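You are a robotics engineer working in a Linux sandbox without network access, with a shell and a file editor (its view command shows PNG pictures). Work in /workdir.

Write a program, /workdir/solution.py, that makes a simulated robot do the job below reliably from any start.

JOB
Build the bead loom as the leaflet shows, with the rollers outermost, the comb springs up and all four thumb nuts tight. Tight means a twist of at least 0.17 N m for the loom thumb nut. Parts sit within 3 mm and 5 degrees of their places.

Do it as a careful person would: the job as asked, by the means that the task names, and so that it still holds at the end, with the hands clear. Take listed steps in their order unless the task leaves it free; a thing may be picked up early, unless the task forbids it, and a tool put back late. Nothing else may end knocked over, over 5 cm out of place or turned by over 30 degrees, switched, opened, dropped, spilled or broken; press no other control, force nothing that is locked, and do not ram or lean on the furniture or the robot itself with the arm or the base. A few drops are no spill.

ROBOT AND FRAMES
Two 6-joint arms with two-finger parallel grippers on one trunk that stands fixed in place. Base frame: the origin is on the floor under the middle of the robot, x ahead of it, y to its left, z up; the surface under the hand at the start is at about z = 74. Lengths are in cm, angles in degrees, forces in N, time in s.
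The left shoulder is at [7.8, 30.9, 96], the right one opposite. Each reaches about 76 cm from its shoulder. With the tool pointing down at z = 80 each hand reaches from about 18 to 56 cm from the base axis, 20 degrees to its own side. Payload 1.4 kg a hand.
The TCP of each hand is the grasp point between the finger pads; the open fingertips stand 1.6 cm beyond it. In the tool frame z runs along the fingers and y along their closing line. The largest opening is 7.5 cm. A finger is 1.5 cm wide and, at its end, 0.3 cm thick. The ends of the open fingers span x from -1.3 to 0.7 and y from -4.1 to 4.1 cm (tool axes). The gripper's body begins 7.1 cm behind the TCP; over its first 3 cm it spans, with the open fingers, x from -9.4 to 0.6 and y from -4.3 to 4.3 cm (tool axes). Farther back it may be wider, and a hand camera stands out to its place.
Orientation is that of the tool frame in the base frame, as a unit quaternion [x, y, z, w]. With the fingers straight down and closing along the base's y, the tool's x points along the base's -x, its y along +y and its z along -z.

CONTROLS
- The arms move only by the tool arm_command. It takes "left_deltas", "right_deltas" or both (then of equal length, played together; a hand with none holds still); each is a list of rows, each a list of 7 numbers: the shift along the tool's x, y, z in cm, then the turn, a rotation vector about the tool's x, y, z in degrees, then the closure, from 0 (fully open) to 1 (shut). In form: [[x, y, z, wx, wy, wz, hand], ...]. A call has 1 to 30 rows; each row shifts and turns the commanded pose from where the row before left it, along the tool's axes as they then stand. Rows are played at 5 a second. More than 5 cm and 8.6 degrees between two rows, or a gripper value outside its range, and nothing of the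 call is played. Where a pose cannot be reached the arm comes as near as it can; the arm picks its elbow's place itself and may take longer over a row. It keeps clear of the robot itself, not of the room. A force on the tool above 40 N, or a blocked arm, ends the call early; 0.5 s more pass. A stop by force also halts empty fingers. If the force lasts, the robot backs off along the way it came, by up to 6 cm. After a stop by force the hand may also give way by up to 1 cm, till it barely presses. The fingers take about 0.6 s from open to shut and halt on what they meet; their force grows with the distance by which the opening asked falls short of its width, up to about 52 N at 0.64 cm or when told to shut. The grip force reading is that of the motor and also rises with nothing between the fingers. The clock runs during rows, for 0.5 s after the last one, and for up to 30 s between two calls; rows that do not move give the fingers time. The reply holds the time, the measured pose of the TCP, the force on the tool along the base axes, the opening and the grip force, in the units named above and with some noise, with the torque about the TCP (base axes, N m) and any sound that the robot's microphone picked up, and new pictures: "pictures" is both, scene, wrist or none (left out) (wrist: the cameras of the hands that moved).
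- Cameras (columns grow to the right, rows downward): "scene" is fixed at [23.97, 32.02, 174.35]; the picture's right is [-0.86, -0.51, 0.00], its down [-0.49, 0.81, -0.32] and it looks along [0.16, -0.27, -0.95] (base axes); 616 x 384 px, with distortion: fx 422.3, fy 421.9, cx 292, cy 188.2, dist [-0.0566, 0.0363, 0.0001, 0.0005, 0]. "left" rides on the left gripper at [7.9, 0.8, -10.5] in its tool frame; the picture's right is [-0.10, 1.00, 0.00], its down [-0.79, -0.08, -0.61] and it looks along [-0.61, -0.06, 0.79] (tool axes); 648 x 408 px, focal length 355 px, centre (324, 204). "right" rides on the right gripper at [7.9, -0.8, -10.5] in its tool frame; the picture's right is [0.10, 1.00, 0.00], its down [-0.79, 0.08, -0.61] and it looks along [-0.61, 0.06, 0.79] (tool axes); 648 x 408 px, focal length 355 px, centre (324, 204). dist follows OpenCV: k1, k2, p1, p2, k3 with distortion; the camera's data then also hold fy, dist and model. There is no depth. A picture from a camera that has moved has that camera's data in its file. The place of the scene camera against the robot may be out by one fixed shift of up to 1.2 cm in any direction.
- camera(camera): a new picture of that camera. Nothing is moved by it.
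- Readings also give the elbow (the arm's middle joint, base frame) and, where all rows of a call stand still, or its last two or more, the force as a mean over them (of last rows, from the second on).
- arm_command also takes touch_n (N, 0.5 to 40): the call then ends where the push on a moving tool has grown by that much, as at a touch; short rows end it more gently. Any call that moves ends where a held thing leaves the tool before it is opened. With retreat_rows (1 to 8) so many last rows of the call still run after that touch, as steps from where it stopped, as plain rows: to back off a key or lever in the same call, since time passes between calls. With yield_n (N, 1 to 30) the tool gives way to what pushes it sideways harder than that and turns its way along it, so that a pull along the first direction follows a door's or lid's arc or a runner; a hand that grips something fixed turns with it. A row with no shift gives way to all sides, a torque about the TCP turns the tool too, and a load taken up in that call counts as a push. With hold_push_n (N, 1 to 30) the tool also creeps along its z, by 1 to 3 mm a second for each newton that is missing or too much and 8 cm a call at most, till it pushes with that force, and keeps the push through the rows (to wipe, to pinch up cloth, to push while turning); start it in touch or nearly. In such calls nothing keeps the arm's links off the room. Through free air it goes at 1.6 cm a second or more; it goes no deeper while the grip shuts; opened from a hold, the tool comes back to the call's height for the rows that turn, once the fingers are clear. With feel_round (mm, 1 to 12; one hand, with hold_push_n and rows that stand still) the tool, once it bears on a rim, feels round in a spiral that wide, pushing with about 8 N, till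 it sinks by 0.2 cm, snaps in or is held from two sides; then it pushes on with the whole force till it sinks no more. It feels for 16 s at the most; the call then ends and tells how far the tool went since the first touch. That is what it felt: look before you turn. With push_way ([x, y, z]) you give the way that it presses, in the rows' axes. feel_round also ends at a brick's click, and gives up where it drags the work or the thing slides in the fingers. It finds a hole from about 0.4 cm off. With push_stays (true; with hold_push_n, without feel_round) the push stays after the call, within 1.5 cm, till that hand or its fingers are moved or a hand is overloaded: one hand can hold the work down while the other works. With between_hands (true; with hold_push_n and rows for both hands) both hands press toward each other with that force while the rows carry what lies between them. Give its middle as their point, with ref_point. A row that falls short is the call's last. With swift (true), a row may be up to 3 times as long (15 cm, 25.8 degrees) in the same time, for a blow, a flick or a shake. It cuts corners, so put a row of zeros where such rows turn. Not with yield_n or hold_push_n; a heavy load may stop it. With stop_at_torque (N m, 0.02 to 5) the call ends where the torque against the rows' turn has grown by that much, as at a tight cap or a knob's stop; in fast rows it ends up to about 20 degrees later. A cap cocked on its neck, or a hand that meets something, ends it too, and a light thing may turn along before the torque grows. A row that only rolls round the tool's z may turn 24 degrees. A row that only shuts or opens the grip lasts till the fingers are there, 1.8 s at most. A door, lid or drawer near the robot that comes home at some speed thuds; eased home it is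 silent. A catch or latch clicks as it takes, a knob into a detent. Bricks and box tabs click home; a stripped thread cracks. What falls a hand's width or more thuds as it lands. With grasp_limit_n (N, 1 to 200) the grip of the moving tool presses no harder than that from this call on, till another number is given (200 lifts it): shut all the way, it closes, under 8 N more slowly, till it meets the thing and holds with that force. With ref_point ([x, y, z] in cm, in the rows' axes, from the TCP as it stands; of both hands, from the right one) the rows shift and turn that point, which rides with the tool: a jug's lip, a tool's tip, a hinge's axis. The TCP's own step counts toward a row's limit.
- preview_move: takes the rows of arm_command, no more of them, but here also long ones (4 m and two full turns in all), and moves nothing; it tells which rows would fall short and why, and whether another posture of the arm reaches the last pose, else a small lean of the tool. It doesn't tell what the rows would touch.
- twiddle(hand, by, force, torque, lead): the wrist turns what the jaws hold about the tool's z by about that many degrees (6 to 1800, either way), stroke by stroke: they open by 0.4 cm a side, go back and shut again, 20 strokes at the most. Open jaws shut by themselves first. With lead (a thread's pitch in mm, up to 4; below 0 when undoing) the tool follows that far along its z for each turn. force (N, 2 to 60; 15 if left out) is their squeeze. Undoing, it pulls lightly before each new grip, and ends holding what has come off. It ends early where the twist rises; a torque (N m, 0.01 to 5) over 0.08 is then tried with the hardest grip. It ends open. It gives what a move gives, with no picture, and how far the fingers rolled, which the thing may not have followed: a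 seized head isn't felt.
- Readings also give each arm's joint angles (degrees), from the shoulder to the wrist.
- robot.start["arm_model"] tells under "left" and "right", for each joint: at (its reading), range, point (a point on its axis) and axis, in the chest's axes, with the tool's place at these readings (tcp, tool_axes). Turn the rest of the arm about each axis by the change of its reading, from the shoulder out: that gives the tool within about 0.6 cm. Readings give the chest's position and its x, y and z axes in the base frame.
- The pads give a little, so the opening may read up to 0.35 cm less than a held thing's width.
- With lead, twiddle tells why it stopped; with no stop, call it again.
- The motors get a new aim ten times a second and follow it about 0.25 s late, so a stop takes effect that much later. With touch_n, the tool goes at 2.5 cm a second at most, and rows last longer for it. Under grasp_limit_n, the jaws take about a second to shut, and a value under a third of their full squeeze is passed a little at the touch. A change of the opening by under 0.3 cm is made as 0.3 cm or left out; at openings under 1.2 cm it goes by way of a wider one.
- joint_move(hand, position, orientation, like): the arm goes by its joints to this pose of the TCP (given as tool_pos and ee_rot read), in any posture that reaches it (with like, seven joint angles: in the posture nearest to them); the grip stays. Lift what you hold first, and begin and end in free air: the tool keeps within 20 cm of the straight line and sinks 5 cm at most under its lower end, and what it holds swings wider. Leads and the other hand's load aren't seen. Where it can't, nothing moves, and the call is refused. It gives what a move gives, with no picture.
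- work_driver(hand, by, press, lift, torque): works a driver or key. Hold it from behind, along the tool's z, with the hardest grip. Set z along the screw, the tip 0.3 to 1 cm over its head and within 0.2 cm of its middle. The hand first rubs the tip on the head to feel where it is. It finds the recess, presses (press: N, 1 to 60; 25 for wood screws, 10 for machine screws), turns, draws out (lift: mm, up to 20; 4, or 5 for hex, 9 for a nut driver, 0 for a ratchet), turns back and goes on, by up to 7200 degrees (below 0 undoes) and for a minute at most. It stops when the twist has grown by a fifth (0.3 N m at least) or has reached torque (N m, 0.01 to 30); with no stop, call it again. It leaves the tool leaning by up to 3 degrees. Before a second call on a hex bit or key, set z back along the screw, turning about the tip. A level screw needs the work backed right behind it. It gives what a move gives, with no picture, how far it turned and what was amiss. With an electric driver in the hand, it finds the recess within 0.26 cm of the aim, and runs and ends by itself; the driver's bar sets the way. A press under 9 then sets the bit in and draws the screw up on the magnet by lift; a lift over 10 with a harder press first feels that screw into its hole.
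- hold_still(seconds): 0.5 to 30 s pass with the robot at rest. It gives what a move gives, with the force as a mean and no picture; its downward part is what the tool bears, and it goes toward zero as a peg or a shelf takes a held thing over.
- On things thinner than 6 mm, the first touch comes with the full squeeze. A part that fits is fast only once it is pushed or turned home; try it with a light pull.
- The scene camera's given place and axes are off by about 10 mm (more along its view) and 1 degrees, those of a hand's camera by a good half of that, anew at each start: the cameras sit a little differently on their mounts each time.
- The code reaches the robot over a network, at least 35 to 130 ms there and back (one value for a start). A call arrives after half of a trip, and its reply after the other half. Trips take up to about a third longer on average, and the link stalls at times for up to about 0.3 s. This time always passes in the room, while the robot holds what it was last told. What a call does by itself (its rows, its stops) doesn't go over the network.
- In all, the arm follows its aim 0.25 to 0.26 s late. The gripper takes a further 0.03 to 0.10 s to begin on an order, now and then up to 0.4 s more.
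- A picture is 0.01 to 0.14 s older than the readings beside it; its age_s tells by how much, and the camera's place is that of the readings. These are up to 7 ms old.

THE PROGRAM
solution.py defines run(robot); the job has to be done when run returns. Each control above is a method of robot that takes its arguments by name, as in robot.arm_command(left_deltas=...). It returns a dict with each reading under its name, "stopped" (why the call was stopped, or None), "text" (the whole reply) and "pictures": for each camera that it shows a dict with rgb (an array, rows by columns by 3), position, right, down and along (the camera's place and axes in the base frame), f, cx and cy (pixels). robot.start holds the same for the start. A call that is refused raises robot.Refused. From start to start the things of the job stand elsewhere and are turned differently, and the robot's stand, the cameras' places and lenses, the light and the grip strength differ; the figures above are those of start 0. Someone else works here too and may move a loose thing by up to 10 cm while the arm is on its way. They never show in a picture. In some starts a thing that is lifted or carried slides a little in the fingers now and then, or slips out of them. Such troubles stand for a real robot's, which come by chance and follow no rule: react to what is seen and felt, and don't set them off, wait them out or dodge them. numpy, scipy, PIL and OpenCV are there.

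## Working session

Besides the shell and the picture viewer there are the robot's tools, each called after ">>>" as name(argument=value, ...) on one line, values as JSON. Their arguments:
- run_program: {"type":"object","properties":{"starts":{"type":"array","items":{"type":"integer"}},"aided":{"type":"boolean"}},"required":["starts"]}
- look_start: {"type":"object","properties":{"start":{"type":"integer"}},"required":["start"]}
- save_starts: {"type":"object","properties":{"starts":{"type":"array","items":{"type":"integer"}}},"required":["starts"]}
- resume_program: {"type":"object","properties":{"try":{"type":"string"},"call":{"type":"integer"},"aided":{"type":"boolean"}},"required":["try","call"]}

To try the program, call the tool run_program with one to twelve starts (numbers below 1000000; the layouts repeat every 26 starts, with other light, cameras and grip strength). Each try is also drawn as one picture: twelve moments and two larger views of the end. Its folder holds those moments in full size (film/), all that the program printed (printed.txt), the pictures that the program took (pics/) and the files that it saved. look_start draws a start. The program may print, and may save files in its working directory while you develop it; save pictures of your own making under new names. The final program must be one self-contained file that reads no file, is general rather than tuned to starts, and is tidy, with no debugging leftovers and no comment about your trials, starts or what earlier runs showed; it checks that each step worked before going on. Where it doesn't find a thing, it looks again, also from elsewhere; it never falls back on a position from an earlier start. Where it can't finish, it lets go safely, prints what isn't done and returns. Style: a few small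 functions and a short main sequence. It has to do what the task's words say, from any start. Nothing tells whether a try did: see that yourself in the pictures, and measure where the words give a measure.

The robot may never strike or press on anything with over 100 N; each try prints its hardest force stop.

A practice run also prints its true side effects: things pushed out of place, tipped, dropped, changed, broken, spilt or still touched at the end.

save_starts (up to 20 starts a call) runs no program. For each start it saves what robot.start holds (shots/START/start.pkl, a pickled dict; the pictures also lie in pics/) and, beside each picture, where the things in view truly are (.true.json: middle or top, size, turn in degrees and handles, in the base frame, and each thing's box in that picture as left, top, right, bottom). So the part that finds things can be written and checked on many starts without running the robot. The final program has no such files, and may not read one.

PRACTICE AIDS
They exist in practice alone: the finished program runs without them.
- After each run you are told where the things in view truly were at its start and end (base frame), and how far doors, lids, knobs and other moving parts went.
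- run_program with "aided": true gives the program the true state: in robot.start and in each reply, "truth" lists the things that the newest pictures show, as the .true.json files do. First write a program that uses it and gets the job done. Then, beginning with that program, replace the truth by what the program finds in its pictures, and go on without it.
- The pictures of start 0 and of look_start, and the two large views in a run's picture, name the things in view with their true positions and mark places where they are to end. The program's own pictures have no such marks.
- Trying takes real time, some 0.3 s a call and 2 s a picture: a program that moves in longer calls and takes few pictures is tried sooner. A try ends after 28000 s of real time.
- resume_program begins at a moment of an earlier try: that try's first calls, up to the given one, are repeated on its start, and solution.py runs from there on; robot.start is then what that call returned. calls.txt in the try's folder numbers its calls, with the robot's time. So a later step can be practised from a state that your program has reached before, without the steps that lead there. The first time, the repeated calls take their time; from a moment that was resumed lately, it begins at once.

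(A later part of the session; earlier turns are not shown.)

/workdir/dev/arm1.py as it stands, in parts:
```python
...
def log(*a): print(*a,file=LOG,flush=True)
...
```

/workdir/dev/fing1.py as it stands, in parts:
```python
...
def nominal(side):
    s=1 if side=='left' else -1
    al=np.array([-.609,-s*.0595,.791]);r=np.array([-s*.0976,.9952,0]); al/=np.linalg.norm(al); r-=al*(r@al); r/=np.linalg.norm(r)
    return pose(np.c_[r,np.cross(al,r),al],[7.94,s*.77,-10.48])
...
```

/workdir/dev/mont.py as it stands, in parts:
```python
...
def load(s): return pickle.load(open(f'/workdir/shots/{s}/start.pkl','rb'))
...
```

View /workdir/view/a.png

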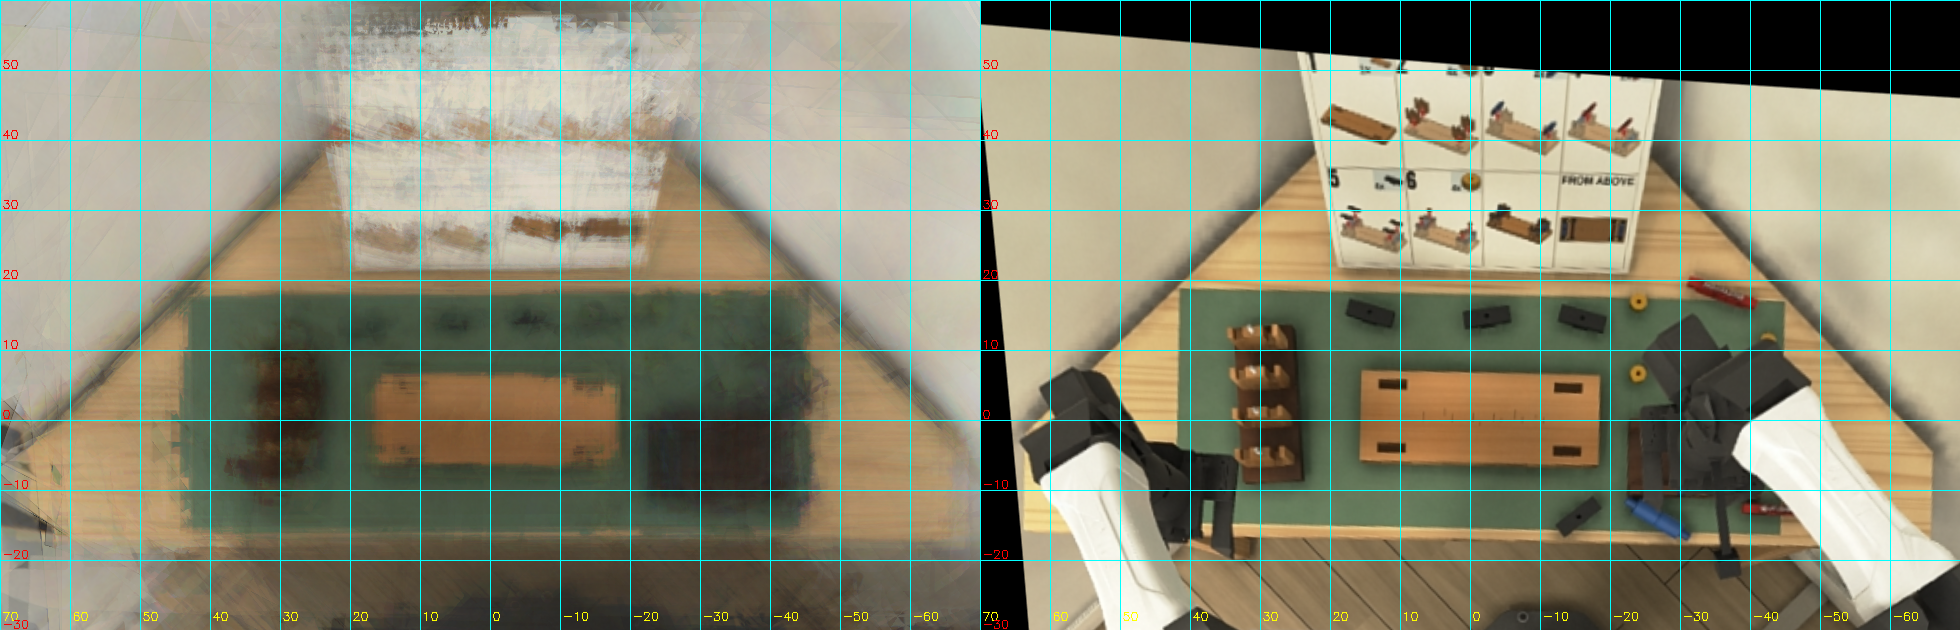

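View /workdir/view/b.png

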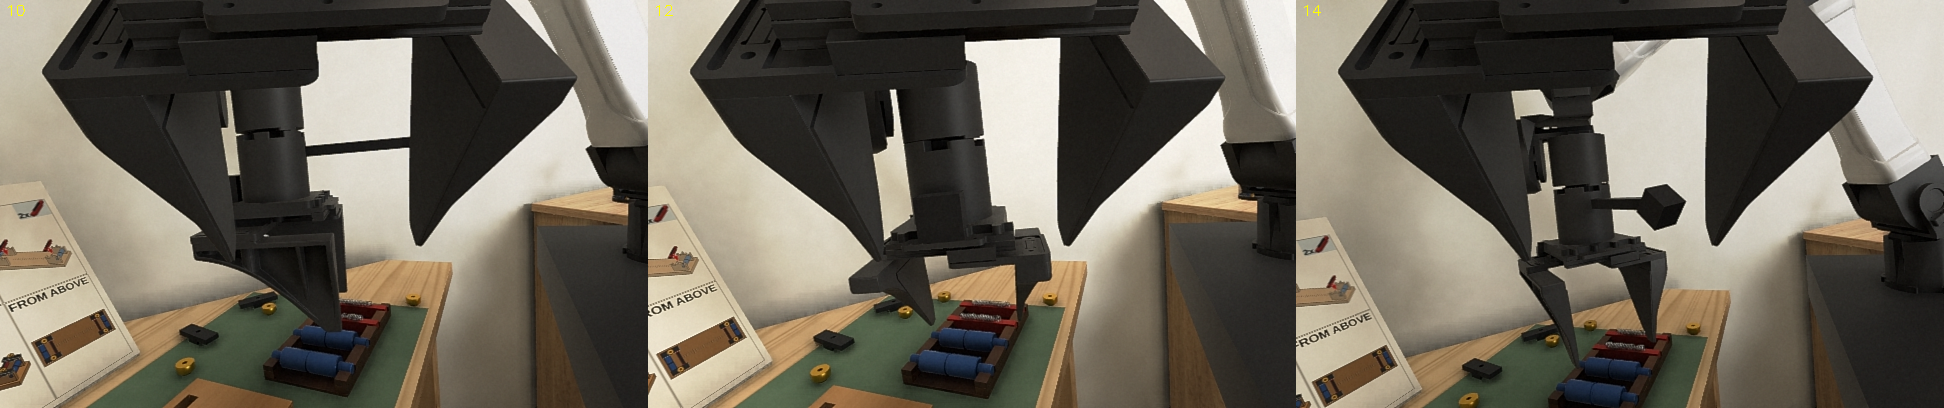

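```bash
cd /workdir
cat > /tmp/a.py <<'E'
import pickle,cv2,json,numpy as np
H=np.zeros((3,500,600),np.float32); 
for st in range(26):
    s=pickle.load(open(f'shots/{st}/start.pkl','rb'))
    for c in ('left','right'):
        im=cv2.GaussianBlur(s['pictures'][c]['rgb'].astype(np.float32),(0,0),1)+4; L=np.log(im)
        m=(L[...,0]-L[...,1]<-.08)&(L[...,2]-L[...,1]<-.08)&(im[...,1]>40)
        if m.mean()<.02: print(st,c,m.mean()); continue
        L=L-np.median(L[m],0); g=np.abs(cv2.Laplacian(im[...,1],-1,ksize=5))<40
        a,b,l=(L[...,0]-L[...,1])[g],(L[...,2]-L[...,1])[g],L.max(2)[g]
        if st==0 and c=='left': acc=[np.zeros((500,600,4)) for i in range(2)]
        for A,y in zip(acc,(np.clip((1.3-b)*160,0,499),np.clip((1.3-l)*130,0,499))):
            np.add.at(A,(y.astype(int),np.clip((a+1)*190,0,599).astype(int)),np.c_[im[g][:,::-1],np.ones(len(a))])
out=[]
for A,k in zip(acc,(160,130)):
    im=np.where(A[...,3:]>2,A[...,:3]/np.maximum(A[...,3:],1),255).astype(np.uint8); d=cv2.applyColorMap(np.clip(np.log1p(A[...,3])*30,0,255).astype(np.uint8),2)
    for I in (im,d):
        for v in np.arange(-2.5,2.2,.5):
            cv2.line(I,(int((v+1)*190),0),(int((v+1)*190),500),(200,200,200)); cv2.putText(I,str(v),(int((v+1)*190),495),0,.4,(0,0,255))
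            cv2.line(I,(0,int((1.3-v)*k)),(600,int((1.3-v)*k)),(200,200,200)); cv2.putText(I,str(v),(0,int((1.3-v)*k)),0,.4,(0,0,255))
    out.append(np.hstack([im,d]))
cv2.imwrite('view/a.png',np.vstack(out))
E
python3 /tmp/a.py
```

```text
(no output)
```

View /workdir/view/a.png

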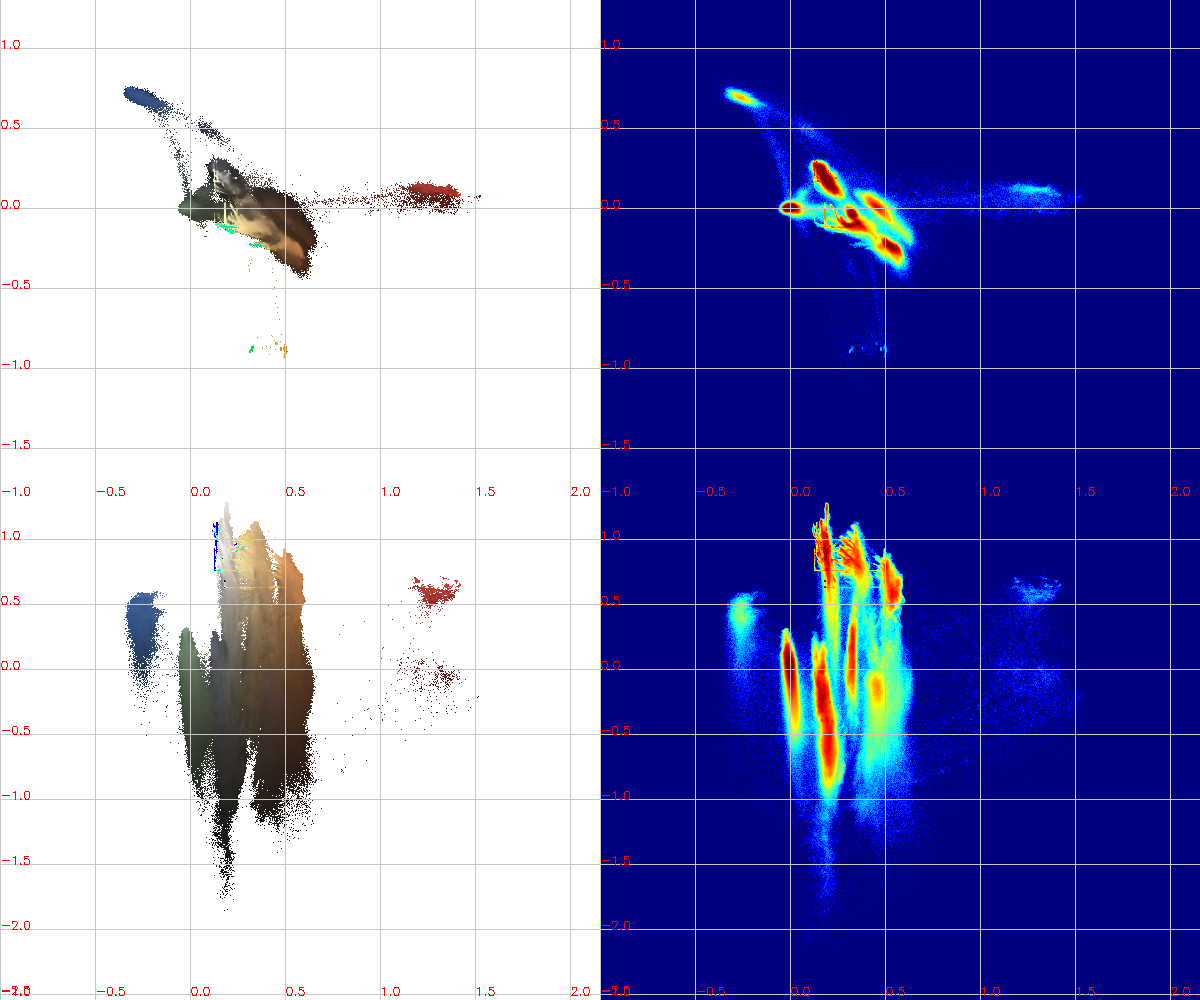

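```bash
mkdir -p /workdir/src; cd /workdir/src; cat > a_geometry.py <<'E'
"""Builds the bead loom with two arms, guided by the cameras on the hands.

Lengths are in cm and angles in degrees. A pose is a 4 x 4 matrix, and most
functions also take stacks of poses.
"""
import itertools
from dataclasses import dataclass, field

import cv2
import numpy as np
from numpy.linalg import inv, norm
from scipy.optimize import least_squares
from scipy.spatial import ConvexHull
from scipy.spatial.transform import Rotation

# ---------------------------------------------------------------- poses

X, Y, Z = 0, 1, 2
RANDOM = np.random.default_rng(0)


def twist(step):
    """The pose for a shift and a rotation vector, six numbers in all."""
    step = np.asarray(step, float)
    pose = np.zeros(step.shape[:-1] + (4, 4))
    turns = Rotation.from_rotvec(step[..., 3:].reshape(-1, 3), degrees=True)
    pose[..., :3, :3] = turns.as_matrix().reshape(step.shape[:-1] + (3, 3))
    pose[..., :3, 3] = step[..., :3]
    pose[..., 3, 3] = 1
    return pose


def untwist(pose):
    turns = Rotation.from_matrix(pose[..., :3, :3].reshape(-1, 3, 3)).as_rotvec(degrees=True)
    return np.concatenate([pose[..., :3, 3], turns.reshape(pose.shape[:-2] + (3,))], -1)


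def shift(x=0.0, y=0.0, z=0.0):
    x, y, z = np.broadcast_arrays(x, y, z)
    pose = np.tile(np.eye(4), x.shape + (1, 1))
    pose[..., :3, 3] = np.stack([x, y, z], -1)
    return pose


def turn(axis, degrees):
    angle = np.radians(degrees)
    pose = np.tile(np.eye(4), np.shape(angle) + (1, 1))
    i, j = (axis + 1) % 3, (axis + 2) % 3
    pose[..., i, i] = pose[..., j, j] = np.cos(angle)
    pose[..., j, i], pose[..., i, j] = np.sin(angle), -np.sin(angle)
    return pose


def rotate(pose, vectors):
    return vectors @ np.swapaxes(pose[..., :3, :3], -1, -2)


def carry(pose, points):
    return rotate(pose, points) + pose[..., None, :3, 3]


def spot(pose):
    return pose[..., :3, 3]


def about(frame, motion):
    """A motion given in the axes of a frame, as a motion of the world."""
    return frame @ motion @ inv(frame)


def angle_between(a, b):
    return np.degrees(np.arccos(np.clip((a * b).sum(-1), -1, 1)))


def unit(vectors):
    return vectors / (norm(vectors, axis=-1, keepdims=True) + 1e-12)


# ---------------------------------------------------------------- shapes

def box(x, y, z):
    """Corners of a box; each extent is a pair of limits or a half width."""
    return np.array(list(itertools.product(*[e if np.ndim(e) else (-e, e) for e in (x, y, z)])), float)


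def circle(radius, z, count=32):
    angle = np.arange(count) * 2 * np.pi / count
    return np.c_[radius * np.cos(angle), radius * np.sin(angle), np.full(count, z)]


def rod(radius, low, high, count=32):
    return np.vstack([circle(radius, low, count), circle(radius, high, count)])


def slab(outline, half):
    """An outline in x and z, drawn out to both sides along y."""
    return np.array([(x, y, z) for x, z in outline for y in (-half, half)], float)


def edge_samples(start, end, normal_a, normal_b, step):
    """Rows of point, direction and the normals of the two faces along an edge."""
    count = max(1, round(norm(end - start) / step))
    points = start + (np.arange(count)[:, None] + 0.5) / count * (end - start)
    return np.c_[points, np.tile(np.r_[unit(end - start), normal_a, normal_b], (count, 1))]


class Shape:
    """A rigid body of convex pieces. Trim has another colour; rims are outlines of holes that face up."""

    def __init__(self, pieces, trim=(), rims=(), step=0.25):
        self.pieces = [*pieces, *trim]
        hulls = [ConvexHull(piece) for piece in self.pieces]
        planes = [np.unique(hull.equations.round(5) + 0.0, axis=0) for hull in hulls]
        self.planes = np.vstack(planes)
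        self.firsts = np.cumsum([0] + [len(p) for p in planes[:-1]])
        self.corners = np.vstack(self.pieces)
        self.centre = (self.corners.min(0) + self.corners.max(0)) / 2
        self.radius = norm(self.corners - self.centre, axis=1).max()
        edges = [self._open_edges(i, hull, step) for i, hull in enumerate(hulls)]
        self.coloured = np.repeat(np.arange(len(edges)) < len(pieces), [len(e) for e in edges])
        up = np.array([0.0, 0.0, 1.0])
        edges += [edge_samples(a, b, up, up, step) for rim in rims for a, b in zip(rim, np.roll(rim, -1, 0))]
        self.edges = np.vstack(edges)
        self.on_rim = np.arange(len(self.edges)) >= len(self.coloured)
        self.coloured = np.r_[self.coloured, np.zeros(self.on_rim.sum(), bool)]
        low, high = np.vstack(pieces).min(0), np.vstack(pieces).max(0)
        cloud = RANDOM.uniform(low, high, (600, 3))
        self.core = cloud[self.distances(cloud)[:, :len(pieces)].min(1) < -0.05][:120]

    def _open_edges(self, index, hull, step):
        rows = []
        for a, neighbours in enumerate(hull.neighbors):
            for b in neighbours[neighbours > a]:
                if hull.equations[a, :3] @ hull.equations[b, :3] < 0.9999:
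                    ends = hull.points[np.intersect1d(hull.simplices[a], hull.simplices[b])]
                    rows.append(edge_samples(*ends, hull.equations[a, :3], hull.equations[b, :3], step))
        rows = np.vstack(rows)
        others = np.delete(self.distances(rows[:, :3]), index, 1)
        return rows[(others > 0.005).all(1)]

    def distances(self, points):
        """Signed distance, never overstated, from each point to each piece."""
        return np.maximum.reduceat(points @ self.planes[:, :3].T + self.planes[:, 3], self.firsts, -1)

    def hides(self, points, eye, margin):
        """Which points lie behind the body, grown by the margin, as seen from the eye."""
        here = points @ self.planes[:, :3].T + self.planes[:, 3] - margin
        slope = self.planes[:, :3] @ eye + self.planes[:, 3] - margin - here
        cross = -here / np.where(abs(slope) < 1e-9, 1e-9, slope)
        enters = np.maximum.reduceat(np.where(slope <= -1e-9, cross, 0), self.firsts, 1)
        leaves = np.minimum.reduceat(np.where(slope > -1e-9, cross, 1), self.firsts, 1)
        return (np.maximum(enters, 0) < np.minimum(leaves, 1)).any(1)


E
cat > b_parts.py <<'E'
# ---------------------------------------------------------------- the kit

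TABLE = 74.0
BASE_TOP = 2.2
CHEEK_TOP = 4.95
MORTISES = [(x, y) for x in (4.5, -4.5) for y in (-12.5, 12.5)]

BASE = Shape([box(6.4, 17, (0, BASE_TOP))], step=0.5, rims=[
    np.array([(x + a * 0.705, y + b * 2.01, BASE_TOP) for a, b in ((1, 1), (-1, 1), (-1, -1), (1, -1))])
    for x, y in MORTISES])
CHEEK = Shape([
    box(2.0, 0.7, (-1.4, 0)), box(3.4, 0.7, (0, 2.35)), box((-3.4, 1.35), 0.7, (2.35, 3.95)),
    slab([(-3.4, 3.95), (-2.65, 3.95), (-2.65, 4.8), (-2.8, CHEEK_TOP), (-3.4, CHEEK_TOP)], 0.7),
    slab([(-1.35, 3.95), (1.35, 3.95), (1.35, 4.8), (1.2, CHEEK_TOP), (-1.2, CHEEK_TOP), (-1.35, 4.8)], 0.7),
    slab([(3.4, 2.35), (2.65, 2.35), (2.65, 4.8), (2.8, CHEEK_TOP), (3.4, CHEEK_TOP)], 0.7),
], trim=[np.vstack([rod(0.3, CHEEK_TOP, 6.3, 16), circle(0.15, 6.5, 16)])])
ROLLER = Shape([rod(1.2, -3.65, 3.65), rod(0.6, -5.3, 5.3)])
COMB = Shape([box(5.2, 0.6, (0, 1.0)), box(3.6, 0.6, (-0.6, 0))], trim=[carry(shift(z=1.3) @ turn(Y, 90), rod(0.4, -3, 3, 16))])
CAP = Shape([box(3.4, 1.15, (0, 0.8)), box(1.1, (0.8, 1.15), (-0.6, 0)), box(1.1, (-1.15, -0.8), (-0.6, 0))],
            rims=[circle(0.36, 0.8, 12)])
NUT = Shape([rod(1.2, -0.7, 0.7)], rims=[circle(0.32, 0.7, 12)])
RACK = Shape([box(4.2, 11.0, (0, 1.85))], step=0.5)
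TRAY = Shape([box(5.2, 10.0, (0, 0.4)), box((3.8, 5.2), 10.0, (0.4, 1.9)), box((-5.2, -3.8), 10.0, (0.4, 1.9))], step=0.5)


E
cat > c_vision.py <<'E'
# ---------------------------------------------------------------- vision

def colour_masks(rgb, mat):
    """Where each colour shows, judged against the colour of the green mat, and that colour."""
    light = np.log(cv2.GaussianBlur(rgb, (0, 0), 0.9) + 4)
    red, blue = light[..., 0] - light[..., 1], light[..., 2] - light[..., 1]
    green = (red < -0.07) & (blue < -0.08) & (rgb[..., 1] > 40)
    if green.mean() > 0.02:
        mat = np.median(light[green], 0)
    red, blue = red - mat[0] + mat[1], blue - mat[2] + mat[1]
    level = (light - mat).max(2)
    warmth = blue + 1.35 * red
    return mat, {
        "blue": blue - red > 0.55,
        "red": red + 0.5 * blue > 0.75,
        "yellow": blue < -0.56,
        "wood": (red > 0.44) & (warmth < 0.55) & (blue > -0.56),
        "brown": (red > 0.37) & (red < 0.75) & (warmth > 0.55) & (level < 0.3),
        "black": (abs(red - 0.19) < 0.11) & (abs(blue - 0.2) < 0.13) & (level < -0.2),
    }


def sample(image, pixels):
    flat = pixels.reshape(len(pixels), -1, 2).astype(np.float32)
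    values = cv2.remap(image, flat[..., 0], flat[..., 1], cv2.INTER_LINEAR, borderMode=cv2.BORDER_REPLICATE)
    return values.reshape(pixels.shape[:-1] + image.shape[2:])


@dataclass
class Match:
    """A body fitted to a picture: how much of it shows, and how well its edges and colour agree."""
    pose: np.ndarray
    seen: int = 0
    edges: float = 0.0
    colour: float = 0.0
    information: np.ndarray = None

    @property
    def score(self):
        return self.edges * self.colour * self.seen / (self.seen + 8)

    @property
    def good(self):
        return self.seen >= 12 and self.edges > 0.55 and self.colour > 0.6


class View:
    """A picture from a hand's camera, whose pose is `eye`; `hand` lists the bodies of that hand."""

    def __init__(self, picture, eye, hand, mat):
        rgb = picture["rgb"].astype(np.float32)
        self.eye, self.hand = eye, hand
        self.focal, self.middle = picture["f"], np.array([picture["cx"], picture["cy"]]) - 0.5
        self.size = np.array(rgb.shape[1::-1])
        self.image = np.sqrt(cv2.GaussianBlur(rgb, (0, 0), 0.7) + 4) * 20
        self.mat, self.masks = colour_masks(rgb, mat)
        self.masks["black"] &= ~self.cover(hand, 3)
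        self._blurred = {}

    def project(self, points):
        local = (points - spot(self.eye)) @ self.eye[:3, :3]
        return local[..., :2] / np.maximum(local[..., 2:], 0.3) * self.focal + self.middle

    def on_plane(self, pixels, height):
        rays = rotate(self.eye, np.c_[(pixels - self.middle) / self.focal, np.ones(len(pixels))])
        return spot(self.eye) + rays * (height - self.eye[Z, 3]) / np.minimum(rays[:, 2:], -1e-3)

    def cover(self, bodies, margin=0):
        """The pixels that the bodies take up."""
        mask = np.zeros(self.size[::-1], np.uint8)
        for shape, pose in bodies:
            for piece in shape.pieces:
                outline = cv2.convexHull((self.project(carry(pose, piece)) * 8).astype(np.int32))
                cv2.fillConvexPoly(mask, outline, 1, shift=3)
        return cv2.dilate(mask, np.ones((2 * margin + 1,) * 2)) > 0

    def shows(self, points, bodies):
        """Which points lie in the picture and behind none of the bodies."""
        pixels = self.project(points)
        shown = ((pixels > 3) & (pixels < self.size - 4)).all(1) & ((points - spot(self.eye)) @ self.eye[:3, Z] > 3)
        for shape, pose in [*self.hand, *bodies]:
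            back = inv(pose)
            shown[shown] = ~shape.hides(carry(back, points[shown]), spot(back @ self.eye), 0.12)
        return shown

    def visible_edges(self, shape, pose, bodies):
        """Indices of the edge samples that show, and which of them lie on the outline."""
        eye = spot(inv(pose) @ self.eye)
        points, normals = shape.edges[:, :3], shape.edges[:, 6:].reshape(-1, 2, 3)
        facing = (normals * unit(eye - points)[:, None]).sum(2)
        outline = facing[:, 0] * facing[:, 1] < 0
        crease = ((normals[:, 0] * normals[:, 1]).sum(1) < 0.5) | shape.on_rim
        index = np.flatnonzero(outline | (crease & (facing.min(1) > 0.12)))
        index = index[~shape.hides(points[index], eye, -0.02)]
        index = index[self.shows(carry(pose, points[index]), bodies)]
        return index, outline[index]

    def edge_pixels(self, edges, pose):
        """Pixels of edge samples and the normals there, pointing out of the body."""
        pixels = self.project(carry(pose, edges[:, :3]))
        along = unit(self.project(carry(pose, edges[:, :3] + 0.01 * edges[:, 3:6])) - pixels)
        outward = self.project(carry(pose, edges[:, :3] + 0.01 * (edges[:, 6:9] + edges[:, 9:]))) - pixels
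        normals = along[:, ::-1] * [1, -1]
        return pixels, normals * np.where((normals * outward).sum(1, keepdims=True) < 0, -1, 1)

    def nearest_edges(self, pixels, normals, reach):
        """Offset along each normal to the most marked edge near by, and its contrast."""
        offsets = np.arange(-reach - 1, reach + 1.1, 0.5)
        line = pixels[:, None] + offsets[:, None] * normals[:, None]
        profile = sum(sample(self.image, line + k * normals[:, None, ::-1] * [1, -1]) for k in (-1.2, 0, 1.2)) / 3
        slope, offsets = norm(profile[:, 2:] - profile[:, :-2], axis=2), offsets[1:-1]
        peaks = np.where((slope[:, 1:-1] >= slope[:, :-2]) & (slope[:, 1:-1] > slope[:, 2:]), slope[:, 1:-1], 0)
        best = (peaks ** 0.5 * np.exp(-0.5 * (offsets[1:-1] / reach) ** 2)).argmax(1) + 1
        before, peak, after = (slope[np.arange(len(best)), best + k] for k in (-1, 0, 1))
        fine = np.clip(0.25 * (before - after) / np.minimum(before - 2 * peak + after, -1e-6), -0.5, 0.5)
        return offsets[best] + fine, np.where(peaks.max(1) > 0, peak, 0)

    def blurred(self, colour, blur):
        if (colour, blur) not in self._blurred:
            self._blurred[colour, blur] = cv2.GaussianBlur(self.masks[colour].astype(np.float32), (0, 0), blur)
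        return self._blurred[colour, blur]

    def colour_share(self, shape, colour, pose, bodies):
        points = carry(pose, shape.core)
        points = points[self.shows(points, bodies)]
        return sample(self.blurred(colour, 0.5), self.project(points)).mean() if len(points) else 0.0

    def search(self, shape, colour, guess, frame, spread, bodies):
        """The steps from the guess, in the frame's axes, that lay the outline best on the coloured patch."""
        step, width = np.zeros(6), np.array(spread, float)
        scale = self.focal / norm(spot(guess) - spot(self.eye))
        for count in (2500, 800, 400):
            pose = about(frame, twist(step)) @ guess
            index, outline = self.visible_edges(shape, pose, bodies)
            edges = shape.edges[index[outline & shape.coloured[index]]]
            if len(edges) < 8:
                break
            edges = edges[::1 + len(edges) // 120]
            normals = self.edge_pixels(edges, pose)[1]
            blur = np.clip(np.round(0.3 * scale * max(width[:3].max(), 0.01 * shape.radius * width[3:].max())), 1, 12)
            steps = step + RANDOM.normal(size=(count, 6)) * width
            pixels = self.project(carry(about(frame, twist(steps)) @ guess, edges[:, :3]))
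            mask = self.blurred(colour, blur)
            score = (sample(mask, pixels - blur * normals) - sample(mask, pixels + blur * normals)).mean(1)
            score -= 0.004 * ((steps / (np.array(spread) + 1e-6)) ** 2).sum(1)
            step, width = steps[score.argmax()], width * 0.35
        return step

    def refine(self, shape, colour, guess, frame, spread, bodies, step, reaches=(4, 3, 2, 2)):
        """Fits the body's edges to those of the picture, starting a step away from the guess."""
        prior = np.diag(1 / (np.array(spread) + 1e-4) ** 2)
        nudges = np.vstack([np.zeros(6), np.eye(6) * 1e-3])
        for reach in reaches:
            pose = about(frame, twist(step)) @ guess
            index, outline = self.visible_edges(shape, pose, bodies)
            if len(index) < 8:
                return Match(guess)
            edges = shape.edges[index]
            pixels, normals = self.edge_pixels(edges, pose)
            offsets, contrast = self.nearest_edges(pixels, normals, reach)
            moved = self.project(carry(about(frame, twist(step + nudges)) @ guess, edges[:, :3]))
            slopes = ((moved[1:] - moved[0]) * normals).sum(2).T / 1e-3
            trust = np.clip((contrast - 4) / 12, 0, 1) * np.where(outline | shape.on_rim[index], 1, 0.4)
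            change = np.zeros(6)
            for _ in range(6):
                misses = offsets - slopes @ change
                weights = trust / (1 + (misses / (reach / 4)) ** 2)
                information = slopes.T @ (weights[:, None] * slopes)
                change = np.linalg.solve(information + prior, slopes.T @ (weights * offsets) - prior @ step)
            step = step + change
        pose = about(frame, twist(step)) @ guess
        sure = outline | shape.on_rim[index]
        agree = ((abs(misses) < 1) & (contrast > 6))[sure].sum() / max(sure.sum(), 1)
        share = self.colour_share(shape, colour, pose, bodies) if colour else 1.0
        return Match(pose, sure.sum(), agree, share, information)

    def locate(self, shape, colour, guess, spread, bodies=(), axes=None):
        """Finds a body near a guess. The spread is the doubt in shift and turn, along the axes of a pose or the world's."""
        frame = np.eye(4) if axes is None else axes.copy()
        frame[:3, 3] = carry(guess, shape.centre)[0]
        bodies = [(other, pose) for other, pose in bodies if self.may_hide(other, pose, frame, shape.radius)]
        best = self.refine(shape, colour, guess, frame, spread, bodies, np.zeros(6))
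        for _ in range(3):
            if best.edges > 0.9 and best.colour > 0.8:
                break
            step = self.search(shape, colour, guess, frame, spread, bodies)
            match = self.refine(shape, colour, guess, frame, spread, bodies, step)
            best = match if match.score > best.score + 0.01 else best
        return best

    def may_hide(self, shape, pose, target, radius):
        ray, away = spot(target) - spot(self.eye), carry(pose, shape.centre)[0] - spot(self.eye)
        return norm(away - ray * np.clip(away @ ray / (ray @ ray), 0, 1)) < shape.radius + radius + 2


E
cat > d_hand.py <<'E'
# ---------------------------------------------------------------- the hand

def finger(side):
    """A finger whose pad lies at y = 0 and whose back is towards that side."""
    tip = [(0.65, 0, 1.6), (0.65, 0.3, 1.6), (-0.81, 0, 1.6), (-0.81, 0.3, 1.6)]
    knee = [(0.62, 0.05, -1.0), (0.62, 0.72, -1.0), (-2.93, 0.1, -1.0), (-2.93, 0.6, -1.0)]
    root = [(0.6, 0.15, -4.6), (0.6, 2.21, -4.6), (-5.87, 0.23, -4.6), (-5.87, 2.0, -4.6)]
    pieces = [np.array(tip + knee), np.array(knee + root), box((-9, 0.7), (0.1, 2.45), (-7.1, -4.6))]
    return Shape([piece * [1, side, 1] for piece in pieces], step=0.4)


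FINGERS = {side: finger(side) for side in (-1, 1)}
PALM = Shape([box((-9.4, 0.9), 4.8, (-10.1, -5.7))], step=1.0)


def hand_bodies(tool, gap):
    return [(PALM, tool)] + [(shape, tool @ shift(y=side * gap / 2)) for side, shape in FINGERS.items()]


E
cd ..; cat > dev/lib.py <<'E'
import glob,pickle,sys,os,json,time
for _f in sorted(glob.glob('/workdir/src/*.py')): exec(compile(open(_f).read(),_f,'exec'))
np.set_printoptions(precision=2,suppress=True,linewidth=200)
def campose(pic):
    T=np.eye(4); T[:3]=np.c_[pic['right'],pic['down'],pic['along'],pic['position']]; return T
def overlay(view,rgb,items,sc=2,crop=None,hand=False):
    im=cv2.resize(rgb[:,:,::-1].copy(),None,fx=sc,fy=sc,interpolation=cv2.INTER_CUBIC)
    def dots(px,col):
        for u,v in px:
            if abs(u)<3000 and abs(v)<3000: cv2.circle(im,(int(((u+.5)*sc-.5)*16),int(((v+.5)*sc-.5)*16)),12,col,-1,cv2.LINE_AA,4)
    for i,(sh,T) in enumerate(items):
        idx,o=view.visible_edges(sh,T,[b for j,b in enumerate(items) if j!=i]); px=view.project(carry(T,sh.edges[idx,:3])); dots(px[o],(0,255,255)); dots(px[~o],(255,255,0))
    if hand:
        for sh,T in view.hand: dots(view.project(carry(T,sh.edges[:,:3])),(255,0,255))
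    im=im[::-1,::-1].copy()
    if crop is not None: im=im[crop[1]*sc:crop[3]*sc,crop[0]*sc:crop[2]*sc]
    return im
def montage(ims,cols,name='a'):
    H=max(i.shape[0] for i in ims);W=max(i.shape[1] for i in ims)
    ims=[cv2.copyMakeBorder(i,0,H-i.shape[0],0,W-i.shape[1],0) for i in ims]
    while len(ims)%cols: ims.append(ims[0]*0)
    cv2.imwrite(f'/workdir/view/{name}.png',np.vstack([np.hstack(ims[i:i+cols]) for i in range(0,len(ims),cols)]))
E
cat > dev/geo2.py <<'E'
exec(open('/workdir/dev/lib.py').read())
sys.path.insert(0,'/workdir/dev'); from fing1 import nominal
S=pickle.load(open('/workdir/runs/008_start0/shots.pkl','rb'))
HE={'left':twist([-.04,.05,-.70,0,.47,-.31])@nominal('left'),'right':twist([.24,.5,.38,.06,.65,-.46])@nominal('right')}
def mk(k):
    s=S[k]; eye=campose(s['pic']); return View(s['pic'],eye,hand_bodies(eye@inv(HE[s['side']]),s['gap']),np.log([90,110,88.]))
if __name__=='__main__':
    ims=[]
    for k,items in {18:[(CHEEK,'wood',shift(47.6,34.6,76)@turn(Z,-69))],21:[(CHEEK,'wood',shift(47.6,34.6,76)@turn(Z,-69)),(BASE,'wood',shift(47.3,7.1,74)),(RACK,'brown',shift(55.35,37.55,74)@turn(Z,-69))],
      22:[(CAP,'black',shift(61.5,22.6,74.6)@turn(Z,-87))],24:[(ROLLER,'blue',shift(42.3,-22.1,75.9)@turn(Y,90)),(COMB,'red',shift(42.3,-26.9,75.3)),(TRAY,'brown',shift(42.3,-24.2,74))],
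      26:[(ROLLER,'blue',shift(42.3,-22.1,75.9)@turn(Y,90)),(COMB,'red',shift(42.3,-26.9,75.3))],29:[(NUT,'yellow',shift(34.3,-37.8,74.7))]}.items():
        v=mk(k); L=[]
        for sh,c,T in items:
            t=time.time(); m=v.locate(sh,c,T,[1.2,1.2,1.2,3*(sh is not ROLLER),3,3*(sh is not NUT)]); L.append((sh,m.pose)); print(k,c,m.seen,round(m.edges,2),round(m.colour,2),untwist(inv(T)@m.pose),round(time.time()-t,2))
        ims.append(overlay(v,S[k]['pic']['rgb'],L,1,hand=True))
    montage(ims,3)
E
python3 dev/geo2.py
```

```text
18 wood 171 0.82 0.94 [ 0.11  0.43 -0.81 -0.71 -0.08  3.88] 0.11
21 wood 148 0.86 0.9 [-0.67  0.1  -0.69 -0.2  -5.93  3.41] 0.07
21 wood 82 0.56 0.71 [0.34 0.73 0.76 0.87 1.19 3.18] 0.06
21 brown 125 0.71 0.65 [ 0.66 -0.17 -3.6  -0.03 -1.22  3.69] 0.08
22 black 94 0.89 1.0 [ 0.52  0.71 -0.8  -0.88 -1.89  3.11] 0.09
24 blue 137 0.97 1.0 [-0.29 -0.7  -0.41 -2.49  5.45  0.  ] 0.04
24 red 163 0.76 0.49 [-0.02 -0.72 -0.12 -0.4   1.9   2.26] 0.1
24 brown 156 0.59 0.54 [ 0.6  -0.47 -0.99 -1.35 -3.    2.28] 0.09
26 blue 144 0.87 1.0 [ 0.06 -0.05 -1.3  -2.41  2.39  0.  ] 0.08
26 red 169 0.8 0.79 [-1.12 -0.13 -0.12 -1.54  2.29  2.38] 0.11
29 yellow 56 0.82 1.0 [ 0.69 -0.22 -1.23 -1.06 -0.87 -0.  ] 0.06
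```

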